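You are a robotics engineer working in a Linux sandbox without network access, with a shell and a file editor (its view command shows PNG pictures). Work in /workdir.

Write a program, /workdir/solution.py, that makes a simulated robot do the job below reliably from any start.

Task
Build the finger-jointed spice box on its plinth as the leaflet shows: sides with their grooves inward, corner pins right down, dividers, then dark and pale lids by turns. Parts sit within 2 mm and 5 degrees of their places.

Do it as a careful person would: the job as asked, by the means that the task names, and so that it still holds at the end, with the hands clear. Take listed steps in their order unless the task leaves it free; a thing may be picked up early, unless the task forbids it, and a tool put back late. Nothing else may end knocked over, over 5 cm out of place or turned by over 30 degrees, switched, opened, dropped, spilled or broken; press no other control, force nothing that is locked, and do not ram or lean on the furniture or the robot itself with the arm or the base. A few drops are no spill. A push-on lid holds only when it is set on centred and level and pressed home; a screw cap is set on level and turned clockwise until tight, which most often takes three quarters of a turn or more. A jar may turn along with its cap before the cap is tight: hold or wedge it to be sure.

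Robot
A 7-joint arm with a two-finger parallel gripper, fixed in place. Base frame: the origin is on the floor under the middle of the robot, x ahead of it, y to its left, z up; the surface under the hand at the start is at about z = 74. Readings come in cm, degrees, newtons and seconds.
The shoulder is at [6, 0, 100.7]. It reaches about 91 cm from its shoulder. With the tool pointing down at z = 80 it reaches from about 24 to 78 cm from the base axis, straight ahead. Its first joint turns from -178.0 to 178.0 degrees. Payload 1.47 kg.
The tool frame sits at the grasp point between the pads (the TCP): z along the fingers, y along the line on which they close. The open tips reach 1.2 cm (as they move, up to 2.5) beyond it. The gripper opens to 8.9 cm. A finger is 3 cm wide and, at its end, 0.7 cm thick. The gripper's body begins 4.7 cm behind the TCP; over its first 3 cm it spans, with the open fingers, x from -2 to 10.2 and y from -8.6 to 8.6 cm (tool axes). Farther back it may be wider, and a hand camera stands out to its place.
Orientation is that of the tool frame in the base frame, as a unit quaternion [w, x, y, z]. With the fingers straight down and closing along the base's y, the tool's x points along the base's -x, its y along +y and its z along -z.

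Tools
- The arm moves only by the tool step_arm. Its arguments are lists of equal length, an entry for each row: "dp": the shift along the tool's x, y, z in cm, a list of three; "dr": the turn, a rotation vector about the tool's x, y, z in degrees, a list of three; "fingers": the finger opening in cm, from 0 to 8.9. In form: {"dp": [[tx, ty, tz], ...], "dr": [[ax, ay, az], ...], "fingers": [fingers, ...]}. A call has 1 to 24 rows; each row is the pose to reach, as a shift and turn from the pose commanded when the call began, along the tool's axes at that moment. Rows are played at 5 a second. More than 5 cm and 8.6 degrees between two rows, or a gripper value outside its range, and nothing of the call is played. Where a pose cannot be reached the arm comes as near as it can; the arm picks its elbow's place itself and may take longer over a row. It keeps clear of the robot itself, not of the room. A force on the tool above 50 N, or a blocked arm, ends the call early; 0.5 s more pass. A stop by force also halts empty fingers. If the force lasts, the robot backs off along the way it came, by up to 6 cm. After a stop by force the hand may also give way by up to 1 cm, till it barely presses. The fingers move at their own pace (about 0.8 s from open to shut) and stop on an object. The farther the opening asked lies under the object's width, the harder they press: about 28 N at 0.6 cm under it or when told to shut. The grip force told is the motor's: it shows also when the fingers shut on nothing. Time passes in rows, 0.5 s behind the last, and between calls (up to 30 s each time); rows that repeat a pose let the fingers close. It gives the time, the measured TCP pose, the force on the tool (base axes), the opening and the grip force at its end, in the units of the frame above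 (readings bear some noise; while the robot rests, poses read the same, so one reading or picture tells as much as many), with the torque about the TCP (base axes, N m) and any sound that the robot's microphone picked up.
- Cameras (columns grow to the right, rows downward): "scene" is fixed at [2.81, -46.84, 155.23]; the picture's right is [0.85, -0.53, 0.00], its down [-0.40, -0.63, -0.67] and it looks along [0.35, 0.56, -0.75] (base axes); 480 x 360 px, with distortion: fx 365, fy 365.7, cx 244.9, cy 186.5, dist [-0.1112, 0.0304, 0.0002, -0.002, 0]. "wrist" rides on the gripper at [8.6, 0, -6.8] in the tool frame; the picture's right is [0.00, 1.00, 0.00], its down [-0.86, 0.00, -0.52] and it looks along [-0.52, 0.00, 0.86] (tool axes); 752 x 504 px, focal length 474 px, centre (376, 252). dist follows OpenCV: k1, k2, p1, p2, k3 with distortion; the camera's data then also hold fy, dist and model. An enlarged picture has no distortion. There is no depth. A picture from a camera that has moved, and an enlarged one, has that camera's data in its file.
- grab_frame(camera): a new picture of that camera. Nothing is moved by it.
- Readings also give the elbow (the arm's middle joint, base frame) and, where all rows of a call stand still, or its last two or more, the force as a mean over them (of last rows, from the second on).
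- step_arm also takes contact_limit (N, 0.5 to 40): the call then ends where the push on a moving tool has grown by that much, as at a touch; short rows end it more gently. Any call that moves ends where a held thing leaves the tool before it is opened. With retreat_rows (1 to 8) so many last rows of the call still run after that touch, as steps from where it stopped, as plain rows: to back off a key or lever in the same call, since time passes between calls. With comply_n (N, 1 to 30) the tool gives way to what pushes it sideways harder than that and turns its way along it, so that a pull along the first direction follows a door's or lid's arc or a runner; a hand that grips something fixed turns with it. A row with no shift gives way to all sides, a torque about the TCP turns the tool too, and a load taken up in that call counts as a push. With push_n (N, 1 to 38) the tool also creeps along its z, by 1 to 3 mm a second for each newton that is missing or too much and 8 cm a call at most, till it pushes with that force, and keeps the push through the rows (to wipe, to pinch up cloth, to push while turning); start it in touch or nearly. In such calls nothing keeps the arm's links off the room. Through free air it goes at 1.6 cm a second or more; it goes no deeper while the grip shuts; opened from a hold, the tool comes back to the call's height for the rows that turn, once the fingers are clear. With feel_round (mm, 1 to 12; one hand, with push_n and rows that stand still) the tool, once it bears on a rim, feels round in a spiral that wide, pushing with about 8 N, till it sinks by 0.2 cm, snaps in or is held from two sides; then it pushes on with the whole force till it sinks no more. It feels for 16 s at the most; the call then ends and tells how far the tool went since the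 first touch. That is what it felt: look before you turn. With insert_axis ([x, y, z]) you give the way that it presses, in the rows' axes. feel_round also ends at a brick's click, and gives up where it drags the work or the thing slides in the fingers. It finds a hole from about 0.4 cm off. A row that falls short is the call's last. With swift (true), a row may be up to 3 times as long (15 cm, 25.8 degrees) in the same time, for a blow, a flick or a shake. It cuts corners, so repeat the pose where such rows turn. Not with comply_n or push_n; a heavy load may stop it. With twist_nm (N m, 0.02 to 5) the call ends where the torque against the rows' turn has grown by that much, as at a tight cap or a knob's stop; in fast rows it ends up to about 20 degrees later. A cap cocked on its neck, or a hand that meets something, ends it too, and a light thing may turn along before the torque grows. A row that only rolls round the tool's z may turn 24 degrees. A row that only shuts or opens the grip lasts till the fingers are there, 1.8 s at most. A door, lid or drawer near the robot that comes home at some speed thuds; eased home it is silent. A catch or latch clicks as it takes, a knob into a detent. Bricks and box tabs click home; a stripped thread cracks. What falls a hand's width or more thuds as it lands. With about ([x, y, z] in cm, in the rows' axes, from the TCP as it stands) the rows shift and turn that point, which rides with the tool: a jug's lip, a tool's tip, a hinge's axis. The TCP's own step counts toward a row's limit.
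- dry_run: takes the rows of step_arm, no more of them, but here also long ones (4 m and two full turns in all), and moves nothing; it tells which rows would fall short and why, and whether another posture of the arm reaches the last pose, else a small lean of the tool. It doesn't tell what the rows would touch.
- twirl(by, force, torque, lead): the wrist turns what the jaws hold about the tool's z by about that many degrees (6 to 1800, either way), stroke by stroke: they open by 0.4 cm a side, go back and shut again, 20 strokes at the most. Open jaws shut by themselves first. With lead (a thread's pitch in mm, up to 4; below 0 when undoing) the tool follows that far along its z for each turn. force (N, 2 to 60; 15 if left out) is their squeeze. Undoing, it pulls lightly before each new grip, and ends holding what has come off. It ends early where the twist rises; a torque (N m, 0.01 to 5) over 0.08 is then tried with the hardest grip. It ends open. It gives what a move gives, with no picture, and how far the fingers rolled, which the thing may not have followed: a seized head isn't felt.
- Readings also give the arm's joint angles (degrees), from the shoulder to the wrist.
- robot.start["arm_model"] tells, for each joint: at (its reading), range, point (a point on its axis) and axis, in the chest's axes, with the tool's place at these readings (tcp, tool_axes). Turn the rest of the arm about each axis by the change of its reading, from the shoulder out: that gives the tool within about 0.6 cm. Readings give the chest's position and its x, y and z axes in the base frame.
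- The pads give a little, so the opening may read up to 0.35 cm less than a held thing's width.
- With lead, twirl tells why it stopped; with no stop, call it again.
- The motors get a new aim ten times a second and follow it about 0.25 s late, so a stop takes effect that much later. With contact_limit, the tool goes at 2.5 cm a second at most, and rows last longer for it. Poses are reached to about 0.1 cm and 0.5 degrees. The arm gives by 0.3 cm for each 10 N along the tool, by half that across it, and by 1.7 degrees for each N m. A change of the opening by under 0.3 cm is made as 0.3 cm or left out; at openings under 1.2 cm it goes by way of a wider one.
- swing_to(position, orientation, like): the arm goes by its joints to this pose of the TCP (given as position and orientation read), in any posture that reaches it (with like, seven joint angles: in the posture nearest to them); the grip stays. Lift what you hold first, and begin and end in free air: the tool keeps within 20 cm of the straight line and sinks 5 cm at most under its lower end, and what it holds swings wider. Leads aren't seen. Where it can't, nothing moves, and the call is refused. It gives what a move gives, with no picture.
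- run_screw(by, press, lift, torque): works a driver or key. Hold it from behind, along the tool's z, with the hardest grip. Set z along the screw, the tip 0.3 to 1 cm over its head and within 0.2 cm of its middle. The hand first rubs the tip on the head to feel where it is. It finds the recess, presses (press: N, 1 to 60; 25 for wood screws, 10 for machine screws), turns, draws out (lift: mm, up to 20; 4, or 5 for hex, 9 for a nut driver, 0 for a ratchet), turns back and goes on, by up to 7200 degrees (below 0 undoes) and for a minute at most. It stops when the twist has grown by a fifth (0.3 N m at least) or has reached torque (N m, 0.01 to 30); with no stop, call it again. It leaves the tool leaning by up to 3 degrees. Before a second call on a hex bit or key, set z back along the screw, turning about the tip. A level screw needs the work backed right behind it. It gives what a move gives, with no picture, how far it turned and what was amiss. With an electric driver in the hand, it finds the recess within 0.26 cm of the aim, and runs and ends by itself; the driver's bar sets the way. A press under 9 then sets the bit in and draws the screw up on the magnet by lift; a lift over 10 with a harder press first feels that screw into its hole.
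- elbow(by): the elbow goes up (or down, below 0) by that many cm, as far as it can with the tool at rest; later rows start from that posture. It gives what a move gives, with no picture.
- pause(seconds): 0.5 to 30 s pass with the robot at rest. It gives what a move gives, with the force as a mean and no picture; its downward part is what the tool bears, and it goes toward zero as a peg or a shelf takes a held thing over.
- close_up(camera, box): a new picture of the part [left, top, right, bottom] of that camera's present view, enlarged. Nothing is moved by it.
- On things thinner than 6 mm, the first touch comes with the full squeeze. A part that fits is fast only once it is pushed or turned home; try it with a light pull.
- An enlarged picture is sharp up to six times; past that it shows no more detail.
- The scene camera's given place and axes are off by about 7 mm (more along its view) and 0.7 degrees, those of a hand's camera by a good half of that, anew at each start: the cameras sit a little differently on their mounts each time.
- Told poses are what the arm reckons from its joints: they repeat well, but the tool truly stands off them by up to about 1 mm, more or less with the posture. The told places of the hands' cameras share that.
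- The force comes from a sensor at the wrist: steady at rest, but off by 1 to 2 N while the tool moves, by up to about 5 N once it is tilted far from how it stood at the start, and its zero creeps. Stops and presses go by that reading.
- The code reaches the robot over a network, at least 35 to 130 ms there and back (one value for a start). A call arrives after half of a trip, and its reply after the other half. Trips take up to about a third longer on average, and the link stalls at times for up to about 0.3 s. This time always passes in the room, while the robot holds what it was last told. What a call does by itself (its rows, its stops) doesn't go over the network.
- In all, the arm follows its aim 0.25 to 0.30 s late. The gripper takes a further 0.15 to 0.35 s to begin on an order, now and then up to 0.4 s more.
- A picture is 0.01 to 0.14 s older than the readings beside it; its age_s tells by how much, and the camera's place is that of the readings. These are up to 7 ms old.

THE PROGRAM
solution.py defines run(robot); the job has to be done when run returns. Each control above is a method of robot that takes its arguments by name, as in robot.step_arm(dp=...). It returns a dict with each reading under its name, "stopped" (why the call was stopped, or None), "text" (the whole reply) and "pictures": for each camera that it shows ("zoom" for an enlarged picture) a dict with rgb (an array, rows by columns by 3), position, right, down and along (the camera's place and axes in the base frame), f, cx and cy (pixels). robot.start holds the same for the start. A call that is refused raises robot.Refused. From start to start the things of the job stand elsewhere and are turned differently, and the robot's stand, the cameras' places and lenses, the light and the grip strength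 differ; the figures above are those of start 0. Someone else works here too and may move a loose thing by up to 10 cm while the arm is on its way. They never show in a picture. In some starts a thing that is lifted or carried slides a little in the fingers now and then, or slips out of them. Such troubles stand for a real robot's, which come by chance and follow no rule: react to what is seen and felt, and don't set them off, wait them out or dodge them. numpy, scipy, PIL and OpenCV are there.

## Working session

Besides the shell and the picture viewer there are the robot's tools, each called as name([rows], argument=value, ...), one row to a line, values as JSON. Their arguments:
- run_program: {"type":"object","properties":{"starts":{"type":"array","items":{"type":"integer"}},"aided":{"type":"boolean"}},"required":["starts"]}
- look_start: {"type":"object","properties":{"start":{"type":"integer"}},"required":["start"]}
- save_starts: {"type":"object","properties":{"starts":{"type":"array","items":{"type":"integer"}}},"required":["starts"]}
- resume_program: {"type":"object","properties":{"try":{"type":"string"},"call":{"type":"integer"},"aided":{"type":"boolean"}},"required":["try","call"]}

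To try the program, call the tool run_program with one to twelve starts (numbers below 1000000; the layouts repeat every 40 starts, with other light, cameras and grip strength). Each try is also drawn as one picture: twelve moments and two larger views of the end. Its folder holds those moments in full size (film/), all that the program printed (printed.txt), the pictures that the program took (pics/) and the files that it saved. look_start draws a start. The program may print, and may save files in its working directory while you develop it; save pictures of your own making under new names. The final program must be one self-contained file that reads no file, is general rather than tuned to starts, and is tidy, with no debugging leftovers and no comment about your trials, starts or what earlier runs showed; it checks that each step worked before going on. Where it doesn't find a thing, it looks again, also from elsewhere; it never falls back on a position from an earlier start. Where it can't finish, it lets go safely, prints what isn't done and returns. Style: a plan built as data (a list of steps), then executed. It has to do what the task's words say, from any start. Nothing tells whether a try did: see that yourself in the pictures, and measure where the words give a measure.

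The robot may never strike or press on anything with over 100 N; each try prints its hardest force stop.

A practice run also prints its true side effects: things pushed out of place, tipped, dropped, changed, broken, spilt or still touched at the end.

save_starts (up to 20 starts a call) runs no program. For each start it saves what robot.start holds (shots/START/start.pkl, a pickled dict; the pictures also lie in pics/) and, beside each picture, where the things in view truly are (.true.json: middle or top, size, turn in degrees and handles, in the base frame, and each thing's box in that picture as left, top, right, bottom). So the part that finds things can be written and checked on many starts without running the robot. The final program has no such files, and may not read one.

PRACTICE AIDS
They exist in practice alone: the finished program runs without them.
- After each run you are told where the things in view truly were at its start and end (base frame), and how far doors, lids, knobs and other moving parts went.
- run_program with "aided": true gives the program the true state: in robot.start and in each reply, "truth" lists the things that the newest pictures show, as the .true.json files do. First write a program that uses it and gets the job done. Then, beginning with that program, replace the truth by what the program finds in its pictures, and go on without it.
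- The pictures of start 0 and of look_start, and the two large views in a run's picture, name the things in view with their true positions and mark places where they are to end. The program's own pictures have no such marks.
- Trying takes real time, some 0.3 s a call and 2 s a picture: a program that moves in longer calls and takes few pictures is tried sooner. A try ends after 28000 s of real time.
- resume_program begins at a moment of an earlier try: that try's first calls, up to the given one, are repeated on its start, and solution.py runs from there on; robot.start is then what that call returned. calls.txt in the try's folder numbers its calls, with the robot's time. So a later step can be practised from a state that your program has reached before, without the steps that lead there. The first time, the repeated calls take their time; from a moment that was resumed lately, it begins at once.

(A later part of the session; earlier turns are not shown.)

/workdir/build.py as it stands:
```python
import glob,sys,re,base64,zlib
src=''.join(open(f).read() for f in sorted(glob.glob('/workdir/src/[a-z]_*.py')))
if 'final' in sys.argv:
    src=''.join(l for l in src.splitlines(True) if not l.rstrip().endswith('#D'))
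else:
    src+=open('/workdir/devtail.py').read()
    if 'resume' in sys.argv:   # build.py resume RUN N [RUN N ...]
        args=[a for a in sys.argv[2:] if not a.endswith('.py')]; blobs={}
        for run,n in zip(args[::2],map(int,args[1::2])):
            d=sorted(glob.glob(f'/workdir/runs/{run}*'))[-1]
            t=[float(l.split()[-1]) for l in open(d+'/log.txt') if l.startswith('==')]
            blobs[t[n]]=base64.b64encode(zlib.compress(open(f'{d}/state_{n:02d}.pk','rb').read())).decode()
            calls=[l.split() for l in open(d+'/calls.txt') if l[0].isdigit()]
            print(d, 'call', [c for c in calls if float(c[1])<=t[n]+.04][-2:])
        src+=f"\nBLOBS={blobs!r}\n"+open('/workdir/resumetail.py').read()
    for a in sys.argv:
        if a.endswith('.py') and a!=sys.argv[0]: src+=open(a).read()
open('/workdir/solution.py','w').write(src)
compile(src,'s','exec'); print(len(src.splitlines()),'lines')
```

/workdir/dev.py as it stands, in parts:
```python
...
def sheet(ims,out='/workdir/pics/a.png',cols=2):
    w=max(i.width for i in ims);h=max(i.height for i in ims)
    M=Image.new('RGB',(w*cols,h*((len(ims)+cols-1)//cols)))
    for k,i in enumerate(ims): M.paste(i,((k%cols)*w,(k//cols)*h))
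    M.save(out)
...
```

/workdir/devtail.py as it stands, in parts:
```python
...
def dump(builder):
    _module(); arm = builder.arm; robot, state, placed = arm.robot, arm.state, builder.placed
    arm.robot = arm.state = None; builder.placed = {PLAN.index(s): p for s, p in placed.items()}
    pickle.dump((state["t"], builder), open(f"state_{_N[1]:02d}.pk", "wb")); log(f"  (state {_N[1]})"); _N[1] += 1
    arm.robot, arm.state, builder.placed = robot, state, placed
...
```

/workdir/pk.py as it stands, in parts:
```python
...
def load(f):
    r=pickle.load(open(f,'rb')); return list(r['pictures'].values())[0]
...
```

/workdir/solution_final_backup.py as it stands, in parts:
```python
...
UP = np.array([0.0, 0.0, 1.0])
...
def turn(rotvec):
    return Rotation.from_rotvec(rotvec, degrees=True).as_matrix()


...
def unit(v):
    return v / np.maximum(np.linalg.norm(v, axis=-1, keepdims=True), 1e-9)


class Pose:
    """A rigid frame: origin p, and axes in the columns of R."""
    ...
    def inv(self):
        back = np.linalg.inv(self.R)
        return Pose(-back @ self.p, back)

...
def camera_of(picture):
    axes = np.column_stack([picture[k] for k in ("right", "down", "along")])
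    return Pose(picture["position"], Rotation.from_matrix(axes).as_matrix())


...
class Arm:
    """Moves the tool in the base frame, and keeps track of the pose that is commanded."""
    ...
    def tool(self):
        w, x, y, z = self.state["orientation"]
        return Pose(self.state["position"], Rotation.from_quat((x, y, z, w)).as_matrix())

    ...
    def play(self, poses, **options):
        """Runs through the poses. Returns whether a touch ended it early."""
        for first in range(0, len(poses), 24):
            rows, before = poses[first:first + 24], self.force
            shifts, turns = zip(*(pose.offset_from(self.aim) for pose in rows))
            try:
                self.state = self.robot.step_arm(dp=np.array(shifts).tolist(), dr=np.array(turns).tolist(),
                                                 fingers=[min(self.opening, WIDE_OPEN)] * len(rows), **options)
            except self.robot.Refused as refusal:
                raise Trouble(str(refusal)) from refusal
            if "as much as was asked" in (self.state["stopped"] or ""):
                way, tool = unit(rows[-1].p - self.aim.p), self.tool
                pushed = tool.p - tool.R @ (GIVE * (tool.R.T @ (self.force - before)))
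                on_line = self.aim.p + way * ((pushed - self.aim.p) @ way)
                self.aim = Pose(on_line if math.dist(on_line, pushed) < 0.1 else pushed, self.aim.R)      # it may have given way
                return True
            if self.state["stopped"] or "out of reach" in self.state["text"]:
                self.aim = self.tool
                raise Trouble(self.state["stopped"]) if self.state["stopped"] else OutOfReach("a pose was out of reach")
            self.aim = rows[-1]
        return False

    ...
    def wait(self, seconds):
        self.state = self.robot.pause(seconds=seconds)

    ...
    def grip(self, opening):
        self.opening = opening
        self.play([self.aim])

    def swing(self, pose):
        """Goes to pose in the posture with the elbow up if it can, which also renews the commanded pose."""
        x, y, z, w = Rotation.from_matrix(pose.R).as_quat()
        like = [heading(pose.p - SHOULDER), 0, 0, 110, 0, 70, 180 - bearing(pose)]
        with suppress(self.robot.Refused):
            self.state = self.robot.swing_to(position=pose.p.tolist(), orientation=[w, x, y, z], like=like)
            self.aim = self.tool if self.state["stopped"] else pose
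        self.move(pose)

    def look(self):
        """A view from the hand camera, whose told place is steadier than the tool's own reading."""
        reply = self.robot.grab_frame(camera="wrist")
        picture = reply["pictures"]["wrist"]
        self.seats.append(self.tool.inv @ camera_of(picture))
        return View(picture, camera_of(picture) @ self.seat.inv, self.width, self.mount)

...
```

View /workdir/runs/038_start99/film.png

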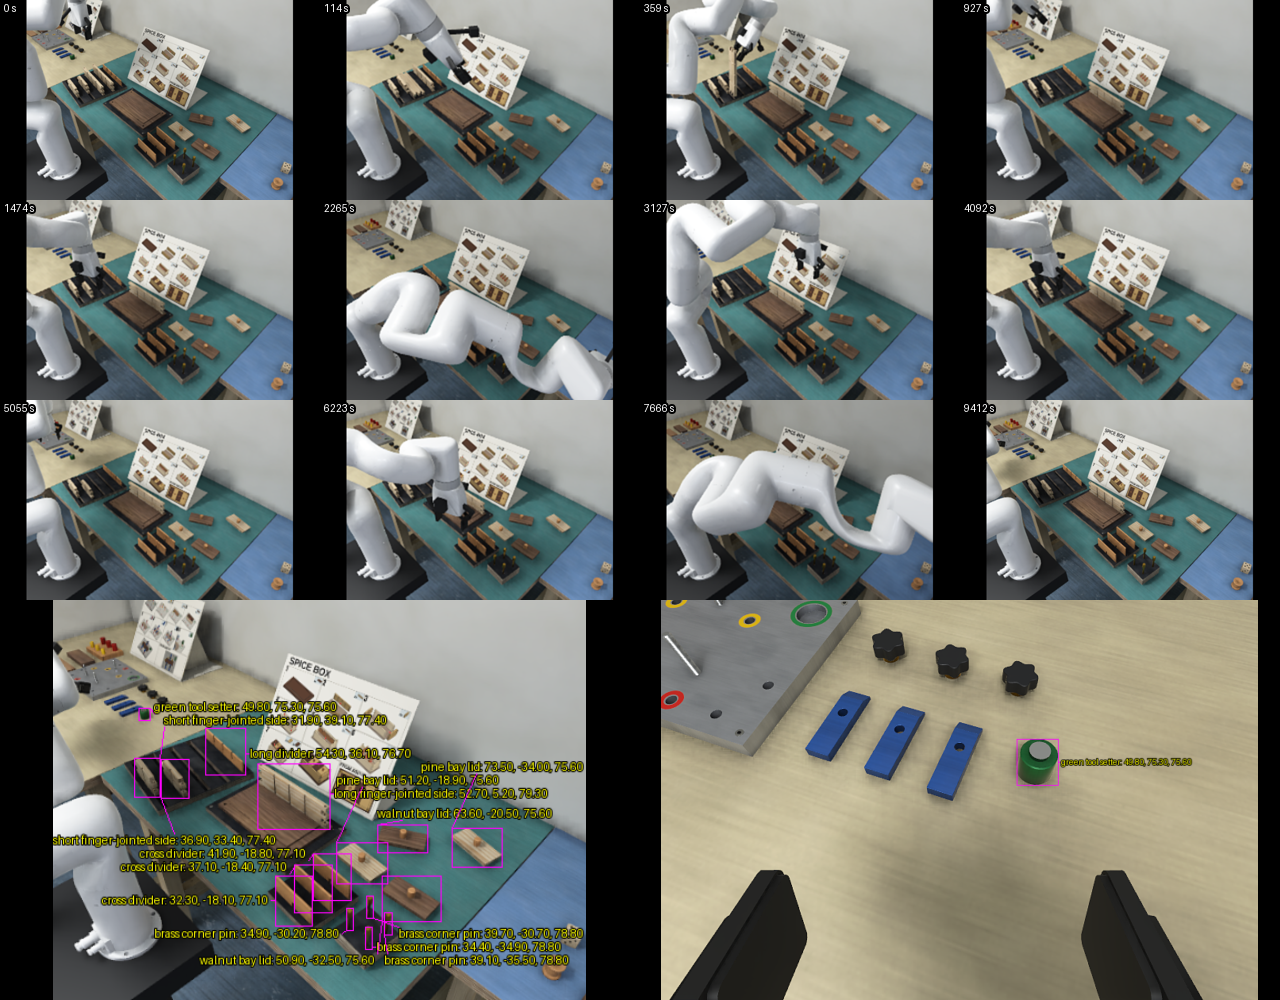

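View /workdir/runs/038_start103/film.png

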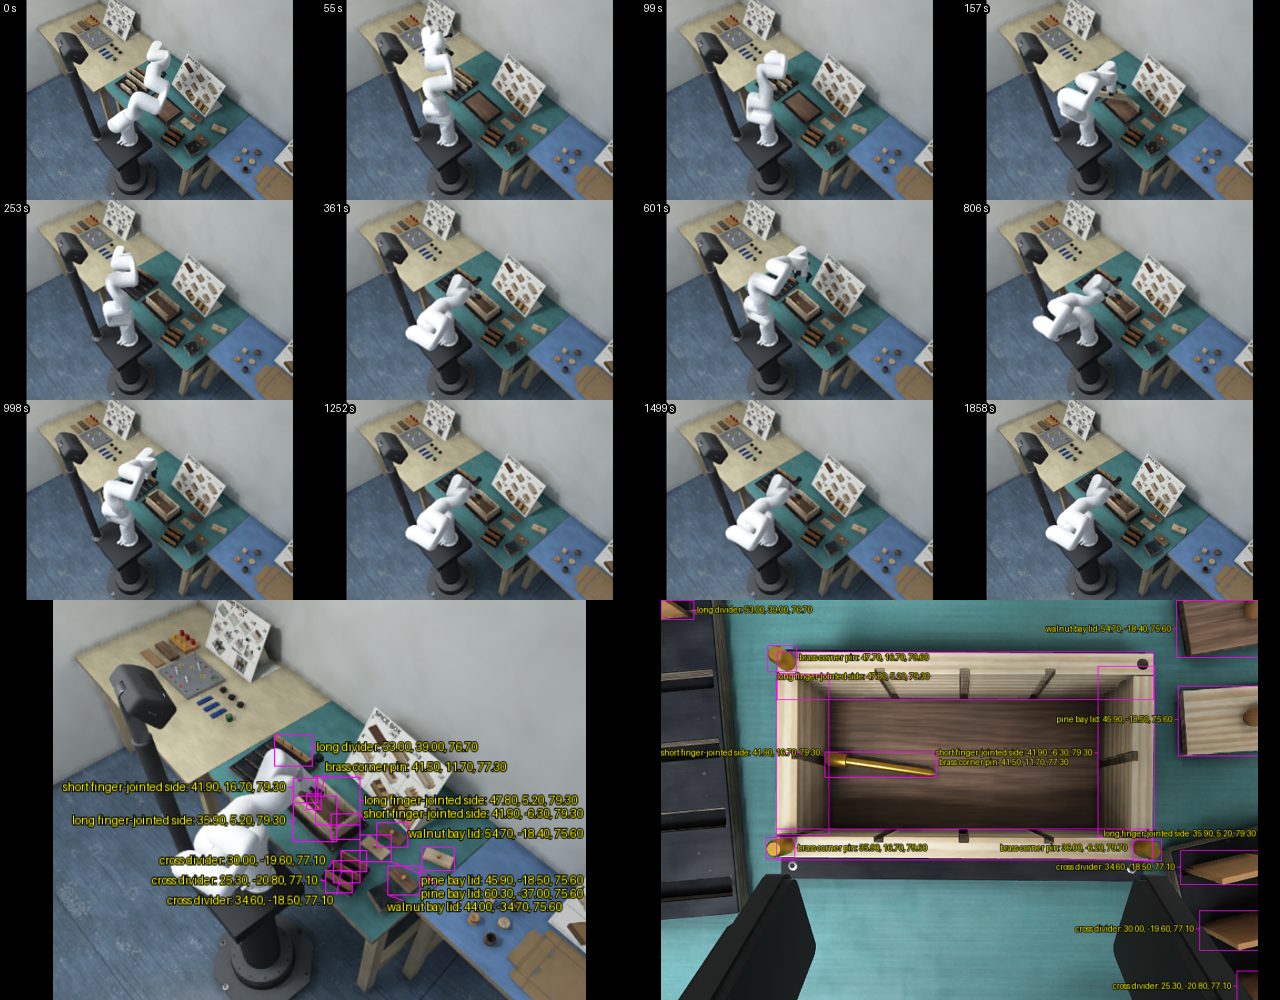

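```bash
cd /workdir; sed -n 1,260p runs/038_start99/calls.txt | awk '{printf "%s:%s:%s ", $1,$2,$4}' | sed 's/step_arm/s/g; s/grab_frame/LOOK/g; s/swing_to/sw/g'; echo; ls runs/038_start99/pics | grep png | sort -n | head -100 | tr '\n' ' '; cat runs/038_start99/pics/0{01,70}_wrist.json 2>/dev/null | head -50
```

```text
1:0.1:LOOK 2:1.6:s 3:5.1:sw 4:6.3:s 5:6.4:LOOK 6:8.0:s 7:9.4:sw 8:10.6:s 9:10.8:LOOK 10:12.8:s 11:14.2:sw 12:15.5:s 13:15.6:LOOK 14:18.6:s 15:18.7:LOOK 16:22.3:s 17:22.4:LOOK 18:27.9:s 19:28.7:s 20:28.8:LOOK 21:30.7:s 22:30.8:LOOK 23:34.3:s 24:34.5:LOOK 25:38.9:s 26:40.4:sw 27:41.7:s 28:41.8:LOOK 29:43.7:s 30:46.2:sw 31:48.2:s 32:48.4:LOOK 33:54.9:s 34:58.1:sw 35:59.3:s 36:59.5:LOOK 37:63.1:s 38:64.4:sw 39:65.6:s 40:65.8:LOOK 41:68.9:s 42:71.5:sw 43:73.6:s 44:73.7:LOOK 45:75.8:s 46:79.5:s 47:79.7:LOOK 48:87.8:s 49:88.8:sw 50:90.0:s 51:90.1:LOOK 52:91.5:s 53:93.5:s 54:94.7:pause 55:94.8:LOOK 56:96.2:s 57:98.5:s 58:99.7:s 59:99.8:LOOK 60:101.4:s 61:103.5:pause 62:105.6:s 63:107.3:sw 64:108.6:s 65:108.7:LOOK 66:110.7:s 67:114.5:s 68:114.6:LOOK 69:116.6:s 70:119.0:sw 71:121.0:s 72:121.1:LOOK 73:123.7:s 74:125.0:sw 75:126.2:s 76:126.4:LOOK 77:129.6:s 78:130.7:sw 79:131.9:s 80:132.0:LOOK 81:137.3:s 82:138.5:sw 83:139.7:s 84:139.8:LOOK 85:174.0:s 86:175.0:sw 87:176.2:s 88:176.3:LOOK 89:177.7:s 90:179.8:s 91:180.9:pause 92:181.0:LOOK 93:182.4:s 94:184.8:s 95:186.3:s 96:186.4:LOOK 97:188.3:s 98:191.5:s 99:191.7:LOOK 100:193.6:s 101:195.0:s 102:195.1:LOOK 103:197.1:s 104:200.4:s 105:200.6:LOOK 106:205.5:s 107:206.7:s 108:208.6:s 109:209.8:s 110:211.5:s 111:213.3:s 112:217.1:s 113:218.9:sw 114:220.2:s 115:220.3:LOOK 116:222.3:s 117:224.1:sw 118:225.3:s 119:225.5:LOOK 120:227.5:s 121:231.3:s 122:231.4:LOOK 123:233.2:s 124:234.9:sw 125:236.2:s 126:236.3:LOOK 127:239.0:s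 128:240.4:sw 129:241.6:s 130:241.7:LOOK 131:245.0:s 132:246.1:sw 133:247.3:s 134:247.4:LOOK 135:252.7:s 136:253.9:sw 137:255.1:s 138:255.2:LOOK 139:269.3:s 140:270.3:sw 141:271.6:s 142:271.7:LOOK 143:287.8:s 144:290.5:sw 145:291.8:s 146:291.9:LOOK 147:293.3:s 148:296.7:s 149:297.8:pause 150:298.0:LOOK 151:299.3:s 152:301.5:s 153:303.3:s 154:303.4:LOOK 155:305.3:s 156:309.5:s 157:311.0:s 158:312.3:s 159:313.5:s 160:314.9:s 161:316.2:s 162:317.9:s 163:319.2:s 164:321.1:s 165:322.3:s 166:324.2:s 167:325.4:s 168:327.4:s 169:328.6:s 170:330.2:s 171:331.5:s 172:333.6:s 173:334.9:s 174:336.3:s 175:337.6:s 176:339.9:s 177:341.2:s 178:342.4:s 179:343.7:s 180:349.1:s 181:351.9:s 182:353.1:s 183:354.5:s 184:355.8:s 185:357.7:s 186:358.9:s 187:360.7:s 188:361.9:s 189:363.7:s 190:365.0:s 191:366.9:s 192:369.0:pause 193:370.9:s 194:375.2:s 195:376.6:s 196:378.0:s 197:379.3:s 198:384.7:s 199:387.6:s 200:389.1:s 201:390.7:s 202:393.1:s 203:395.1:sw 204:396.3:s 205:396.5:LOOK 206:398.6:s 207:402.4:s 208:402.5:LOOK 209:404.5:s 210:407.0:sw 211:409.0:s 212:409.1:LOOK 213:411.9:s 214:413.2:sw 215:414.4:s 216:414.6:LOOK 217:417.8:s 218:418.9:sw 219:420.1:s 220:420.2:LOOK 221:425.5:s 222:426.7:sw 223:428.0:s 224:428.1:LOOK 225:447.8:s 226:448.7:sw 227:450.0:s 228:450.1:LOOK 229:473.3:s 230:476.0:sw 231:477.3:s 232:477.4:LOOK 233:478.7:s 234:482.2:s 235:483.3:pause 236:483.4:LOOK 237:484.8:s 238:487.2:s 239:489.2:s 240:489.3:LOOK 241:491.2:s 242:495.6:s 243:497.1:s 244:502.5:s 245:505.3:s 246:506.6:s 247:508.2:s 248:509.9:s 249:512.2:sw 250:513.5:s 251:513.6:LOOK 252:515.8:s 253:519.5:s 254:519.7:LOOK 255:521.6:s 256:523.5:sw 257:524.8:s 258:524.9:LOOK 259:527.2:s 260:528.1:sw 
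000_scene.png 000_wrist.png 001_wrist.png 006_wrist.png 011_wrist.png 015_wrist.png 018_wrist.png 020_wrist.png 024_wrist.png 026_wrist.png 029_wrist.png 034_wrist.png 039_wrist.png 044_wrist.png 049_wrist.png 054_wrist.png 059_wrist.png 064_wrist.png 069_wrist.png 074_wrist.png 081_wrist.png 086_wrist.png 091_wrist.png 095_wrist.png 100_wrist.png 105_wrist.png 110_wrist.png 114_wrist.png 119_wrist.png 122_wrist.png 126_wrist.png 129_wrist.png 141_wrist.png 145_wrist.png 150_wrist.png 154_wrist.png 158_wrist.png 163_wrist.png 167_wrist.png 172_wrist.png 177_wrist.png 181_wrist.png 186_wrist.png 241_wrist.png 246_wrist.png 250_wrist.png 254_wrist.png 259_wrist.png 263_wrist.png 268_wrist.png 273_wrist.png 277_wrist.png 281_wrist.png 293_wrist.png 297_wrist.png 301_wrist.png 306_wrist.png 310_wrist.png 314_wrist.png 319_wrist.png 323_wrist.png 327_wrist.png 332_wrist.png 336_wrist.png 340_wrist.png 345_wrist.png 349_wrist.png 353_wrist.png 357_wrist.png 362_wrist.png 366_wrist.png 370_wrist.png 375_wrist.png 379_wrist.png 383_wrist.png 388_wrist.png 392_wrist.png 396_wrist.png 400_wrist.png 405_wrist.png 409_wrist.png 413_wrist.png 418_wrist.png 422_wrist.png 426_wrist.png 430_wrist.png 435_wrist.png 439_wrist.png 443_wrist.png 447_wrist.png 451_wrist.png 455_wrist.png 459_wrist.png 464_wrist.png 468_wrist.png 472_wrist.png 476_wrist.png 480_wrist.png 484_wrist.png 488_wrist.png {"position": [32.46, 34.08, 112.85], "right": [-0.0004, 1.0, -0.0001], "down": [0.8559, 0.0004, 0.5172], "along": [0.5172, 0.0001, -0.8559], "f": 473.6, "cx": 376.0, "cy": 252.0, "age_s": 0.029}
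```

```bash
cd /workdir; cat > t59.py <<'E'
import sys,glob
from PIL import Image,ImageDraw
d=sys.argv[1]; ims=[]
for n in sys.argv[2:]:
    im=Image.open(f'runs/{d}/pics/{int(n):03d}_wrist.png').convert('RGB').resize((480,322)); ImageDraw.Draw(im).text((3,3),n,fill='yellow'); ims.append(im)
M=Image.new('RGB',(480*4,322*((len(ims)+3)//4)))
for k,i in enumerate(ims): M.paste(i,((k%4)*480,(k//4)*322))
M.save('pics/a.png')
E
python3 t59.py 038_start99 86 150 158 177 181 186 241 254 259 273 277 281 293 306 310 314; sed -n 154,330p runs/038_start99/calls.txt | head -5; ls runs/038_start99/film
```

```text
154 303.4 s grab_frame
155 305.3 s step_arm
156 309.5 s step_arm
157 311.0 s step_arm
158 312.3 s step_arm
00_0s.png
01_114s.png
02_359s.png
03_927s.png
04_1474s.png
05_2265s.png
06_3127s.png
07_4092s.png
08_5055s.png
09_6223s.png
10_7666s.png
11_9412s.png
```

View /workdir/pics/a.png

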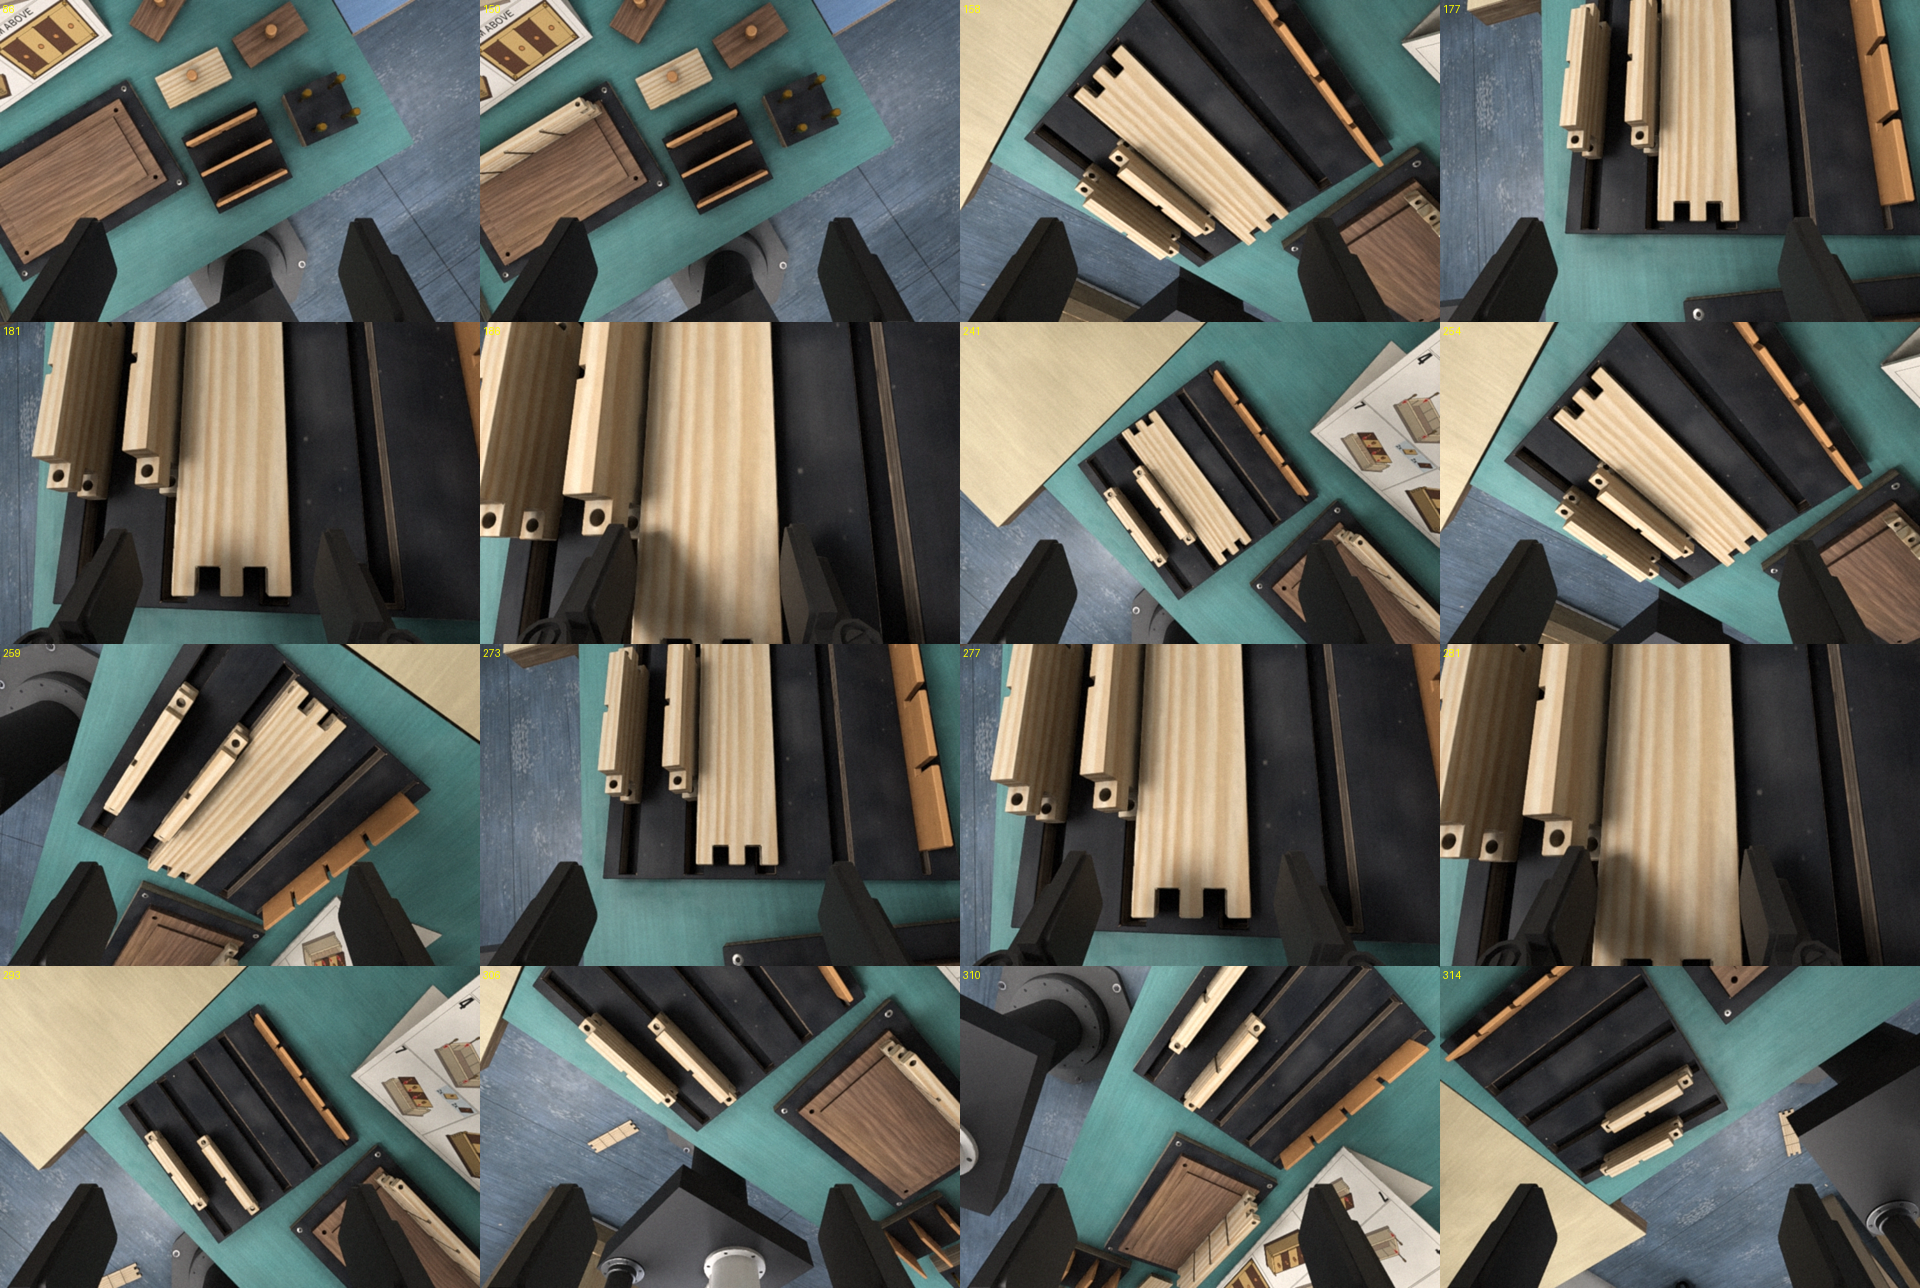

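```bash
cd /workdir; python3 - <<'E'
from PIL import Image
a=Image.open('runs/038_start99/film/02_359s.png'); print(a.size)
a=a.crop((0,0,a.width//2,a.height//2)).resize((960,720),Image.LANCZOS)
b=Image.open('runs/037_start86/film/07_537s.png'); w,h=b.size
b=b.crop((int(w*.45),int(h*.1),int(w*.85),int(h*.65))).resize((700,720),Image.LANCZOS)
M=Image.new('RGB',(1660,720)); M.paste(a,(0,0)); M.paste(b,(960,0)); M.save('pics/a.png')
E
cat devtail.py; cat resumetail.py; cat inject.py
```

```text
(640, 400)


import pickle, time
np.set_printoptions(precision=2, suppress=True, linewidth=200)
_LOG = open("log.txt", "w"); _N = [0, 0]
def log(*a):
    print(*[round(float(x), 3) if isinstance(x, (float, np.floating)) else x for x in a], file=_LOG, flush=True)
def ps(p): return f"{p.p} {rotvec(p.R).round(1)}"
def _view(view):
    return dict(rgb=cv2.imencode(".png", view.rgb)[1], f=view.f, centre=view.centre, told=(view.told.p, view.told.R), tool=(view.tool.p, view.tool.R),
                mount=(view.mount.pose.p, view.mount.pose.R), hand=view.hand.shape.boxes, truth=getattr(view, "truth", None))
def keep(view, name, bodies, scene):
    _N[0] += 1
    every = list(dict.fromkeys(list(bodies) + list(scene)))
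    pickle.dump(dict(_view(view), n=len(bodies), bodies=[(b.kind, b.pose.p, b.pose.R) for b in every]), open(f"v{_N[0]:03d}_{name}.pk", "wb"))
    log(f"      [v{_N[0]:03d}]")
def keep_all(views, name, kind, line, likely, survey):
    _N[0] += 1
    pickle.dump(dict(views=[_view(v) for v in views], kind=kind, line=line, likely=likely and (likely.p, likely.R), bench=survey.bench,
                     bodies=[(b.kind, b.pose.p, b.pose.R) for b in survey.scene]), open(f"v{_N[0]:03d}_{name}.pk", "wb"))
    log(f"  examine {kind} {line[0]}      [v{_N[0]:03d}]")

import sys, types, base64, zlib
def _module():
    m = types.ModuleType(__name__); m.__dict__.update(_G); sys.modules[__name__] = m
_G = globals()
def dump(builder):
    _module(); arm = builder.arm; robot, state, placed = arm.robot, arm.state, builder.placed
    arm.robot = arm.state = None; builder.placed = {PLAN.index(s): p for s, p in placed.items()}
    pickle.dump((state["t"], builder), open(f"state_{_N[1]:02d}.pk", "wb")); log(f"  (state {_N[1]})"); _N[1] += 1
    arm.robot, arm.state, builder.placed = robot, state, placed
def resumed(robot, blob):
    _module(); t, builder = pickle.loads(zlib.decompress(base64.b64decode(blob)))
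    builder.arm.robot, builder.arm.state = robot, robot.start
    builder.placed = {PLAN[k]: p for k, p in builder.placed.items()}
    for b in builder.scene + builder.lost: b.shape = SHAPES[b.kind]
    log("RESUMED", t, robot.start["t"])
    return builder

def run(robot):
    builder = resumed(robot, BLOBS[min(BLOBS, key=lambda t: abs(t - robot.start["t"]))])
    if MORE:
        first = next(k for k, s in enumerate(PLAN) if s not in builder.placed); del PLAN[first + MORE:]
        kinds = Counter(s.kind for s in PLAN)
    with suppress(Trouble): builder.build()
    print("undone", [s.name for s in builder.undone])
    builder.view_from_above()
MORE = 0

def _truth(kind):
    name = {"pin": "pin", "dark lid": "walnut bay", "pale lid": "pine bay", "long side": "long finger", "short side": "short finger"}.get(kind, kind)
    return [(x["centre"], x.get("yaw"), x.get("tilt")) for x in View.truth or [] if name in x["name"]]

_take, _choose, _again, _build = Builder.take, Builder.choose, Builder.find_again, Builder.build
_S = dict(done=set(), rng=None)
CHANCE = {"long side": 0.35, "short side": 0.35, "pin": 0.3, "long divider": 1.0, "cross divider": 0.6, "dark lid": 0.3, "pale lid": 0.3}
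def choose(self, step):
    _S["step"] = step
    return _choose(self, step)
def take(self, part, grasp):
    _take(self, part, grasp)
    step, arm = _S["step"], self.arm
    rng = _S["rng"] = _S["rng"] or np.random.default_rng(int(abs(self.home.p.sum()) * 1000))
    if step in _S["done"]: return
    _S["done"].add(step)
    if rng.random() > CHANCE[part.kind]: return
    top = self.raised(arm.aim); carry = rng.random() < 0.15
    if carry:
        self.rise(); end = self.raised(self.home @ step.seat @ self.hold.inv)
        poses = [self.raised(p) for p in arm.route([end], 4.2)]; n = int(rng.integers(0, max(len(poses) - 4, 1)))
        if n: arm.play(poses[:n])
        rest = poses[n:n + 5]
    else:
        poses = arm.route([top], 3.0); n = max(len(poses) - int(rng.integers(2, 5)), 1)
        arm.play(poses[:n]); rest = poses[n:]
    log("INJECT", part.kind, "carry" if carry else "lift", n)
    arm.opening = grasp.width + 0.6
    arm.play(rest); arm.grip(0.0)
    raise Trouble("injected drop")
def find_again(self, part):
    _again(self, part); log("  truth", _truth(part.kind))
Builder.take, Builder.choose, Builder.find_again = take, choose, find_again

_advance = Builder.advance
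def advance(self, step):
    _S["fails"] = _S.get("fails", 0)
    if _S["fails"] >= 3: raise SystemError
    try:
        _advance(self, step); _S["fails"] = 0
    except Trouble as t:
        if "cannot be taken" in str(t) or "to be seen" in str(t): _S["fails"] += 1
        raise
Builder.advance = advance
_run = run
def run(robot):
    try: _run(robot)
    except SystemError: print("gave up")
```

View /workdir/pics/a.png

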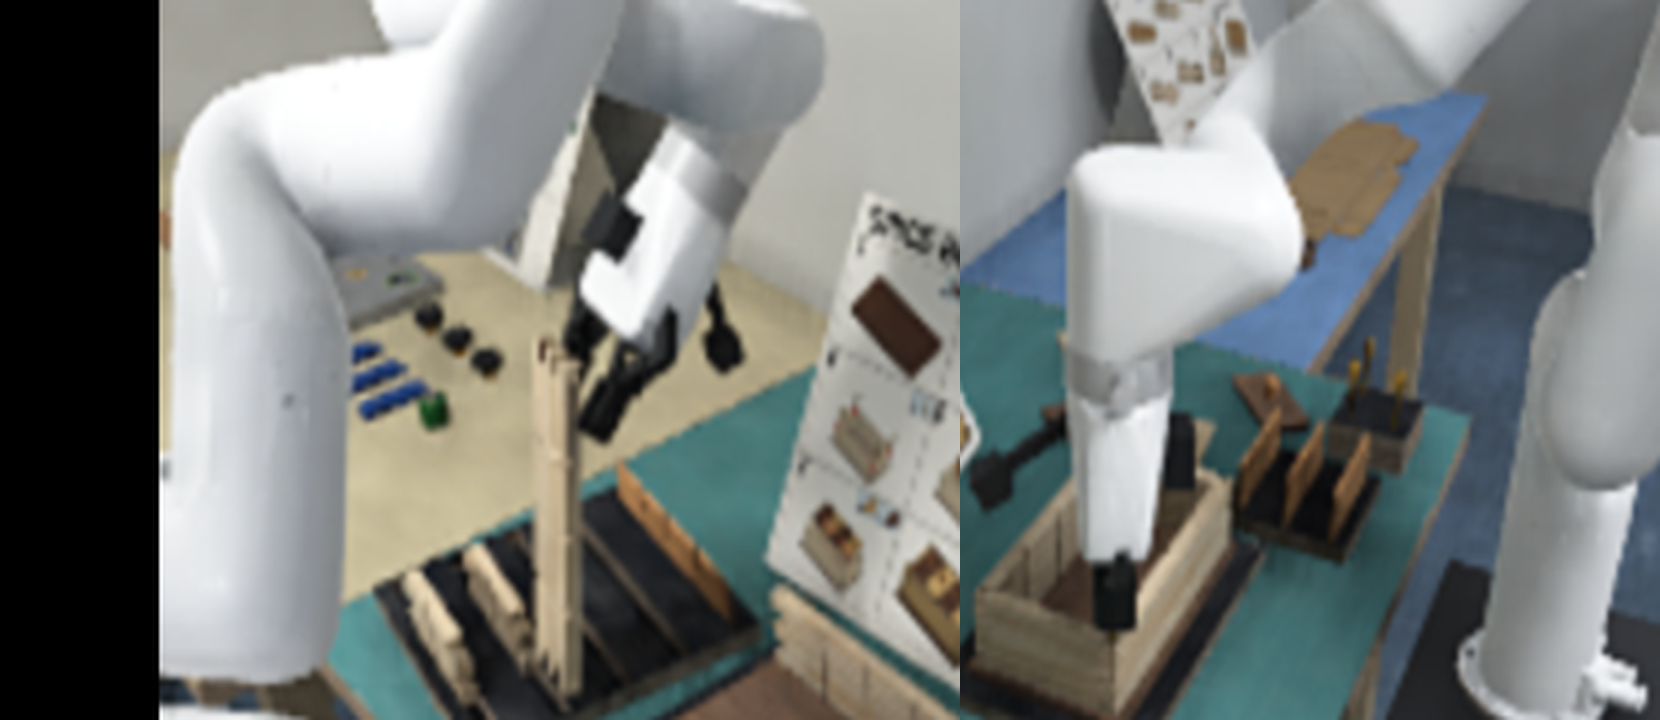

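```bash
cd /workdir; cat > gt.py <<'E'

def run(robot):
    from PIL import Image
    arm = Arm(robot); arm.look()
    sc = robot.start["pictures"]["scene"]; eye = np.array(sc["position"])
    at = np.array([42.0, -8.0, 104.0]); ray = unit(at - eye)
    y = unit(np.cross(UP, ray)); z = np.cross(ray, y); z *= -np.sign(z[2])
    R = np.column_stack([np.cross(y, z), y, z])
    if R[:, 0] @ ray < 0: R = R @ turn((0, 0, 180))
    arm.swing(Pose(at, R))
    out = []
    for w in (1.8, 0.0, 6.7):
        arm.grip(w); arm.wait(1.0)
        c = camera_of(sc).inv(arm.tool((0, 0, -4))); u = sc["cx"] + sc["f"] * c[0] / c[2]; v = sc["cy"] + sc["f"] * c[1] / c[2]
        p = robot.close_up(camera="scene", box=[int(u - 50), int(v - 45), int(u + 50), int(v + 45)])["pictures"]["zoom"]
        out.append((p, arm.tool.p, arm.tool.R, arm.width))
    pickle.dump(out, open("g.pk", "wb"))
E
python3 build.py gt.py
```

```text
1944 lines
```

run_program(starts=[0])

```text
start 0: the program ran to its end; ended at 15 s after 12 calls; force stops 0; side effects: none; picture: runs/039_start0/film.png
truly, at the start (base frame, cm): long finger-jointed side middle [38.8, 53.4, 77.4], turned 95.0 degrees; short finger-jointed side middle [27.4, 52.3, 77.4], turned 95.0 degrees; long finger-jointed side middle [44.4, 53.9, 77.4], turned 95.0 degrees; short finger-jointed side middle [33.1, 52.8, 77.4], turned 95.0 degrees; long divider middle [49.9, 54.4, 76.7], turned -85.0 degrees; cross divider middle [24.6, -4.6, 77.1], turned -93.0 degrees; cross divider middle [29.4, -4.9, 77.1], turned -93.0 degrees; cross divider middle [34.2, -5.1, 77.1], turned -93.0 degrees; brass corner pin middle [27.9, -15.4, 78.8], turned -89.0 degrees; brass corner pin middle [32.7, -15.3, 78.8], turned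 -89.0 degrees; brass corner pin middle [27.9, -20.2, 78.8], turned -89.0 degrees; brass corner pin middle [32.7, -20.1, 78.8], turned -89.0 degrees; walnut bay lid middle [62.2, -2.6, 75.6], turned -92.0 degrees; pine bay lid middle [48.6, -5.8, 75.6], turned -65.0 degrees; walnut bay lid middle [49.3, -21.8, 75.6], turned -91.0 degrees; pine bay lid middle [72.3, -14.5, 75.6], turned -82.0 degrees
truly, at the end (base frame, cm): long finger-jointed side middle [38.8, 53.4, 77.4], turned 95.0 degrees; short finger-jointed side middle [27.4, 52.3, 77.4], turned 95.0 degrees; long finger-jointed side middle [44.4, 53.9, 77.4], turned 95.0 degrees; short finger-jointed side middle [33.1, 52.8, 77.4], turned 95.0 degrees; long divider middle [49.9, 54.4, 76.7], turned -85.0 degrees; cross divider middle [24.6, -4.6, 77.1], turned -93.0 degrees; cross divider middle [29.4, -4.9, 77.1], turned -93.0 degrees; cross divider middle [34.2, -5.1, 77.1], turned -93.0 degrees; brass corner pin middle [27.9, -15.4, 78.8], turned -89.0 degrees; brass corner pin middle [32.7, -15.3, 78.8], turned -89.0 degrees; brass corner pin middle [27.9, -20.2, 78.8], turned -89.0 degrees; brass corner pin middle [32.7, -20.1, 78.8], turned -89.0 degrees; walnut bay lid middle [62.2, -2.6, 75.6], turned -92.0 degrees; pine bay lid middle [48.6, -5.8, 75.6], turned -65.0 degrees; walnut bay lid middle [49.3, -21.8, 75.6], turned -91.0 degrees; pine bay lid middle [72.3, -14.5, 75.6], turned -82.0 degrees
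```

```bash
cd /workdir; cat > t60.py <<'E'
from dev import *
ims=[]
for p,tp,tR,w in pickle.load(open('runs/039_start0/g.pk','rb')):
    T=Pose(tp,tR); cam=camera_of(p)
    ys=np.arange(-10,10,1/32); zs=np.arange(-14,4,1/32)
    P=np.stack(np.broadcast_arrays(0,ys[None],zs[:,None]),-1)
    c=cam.inv(T(P)); px=(np.array([p['cx'],p['cy']])-.5+p['f']*c[...,:2]/c[...,2:]).astype(np.float32)
    im=Image.fromarray(cv2.remap(p['rgb'],px,None,cv2.INTER_CUBIC)); d=ImageDraw.Draw(im)
    for y in range(-10,10):
        for z in range(-14,4):
            u,v=(y+10)*32,(z+14)*32; d.ellipse([u-1,v-1,u+1,v+1],fill='red' if y and z else 'yellow')
    for z in range(-14,4): d.text((2,(z+14)*32-5),str(z),fill='yellow')
    for y in range(-9,10): d.text(((y+10)*32-4,560),str(y),fill='yellow')
    d.text((30,3),str(w),fill='yellow'); ims.append(im)
sheet(ims,cols=3)
E
python3 t60.py
```

```text
(no output)
```

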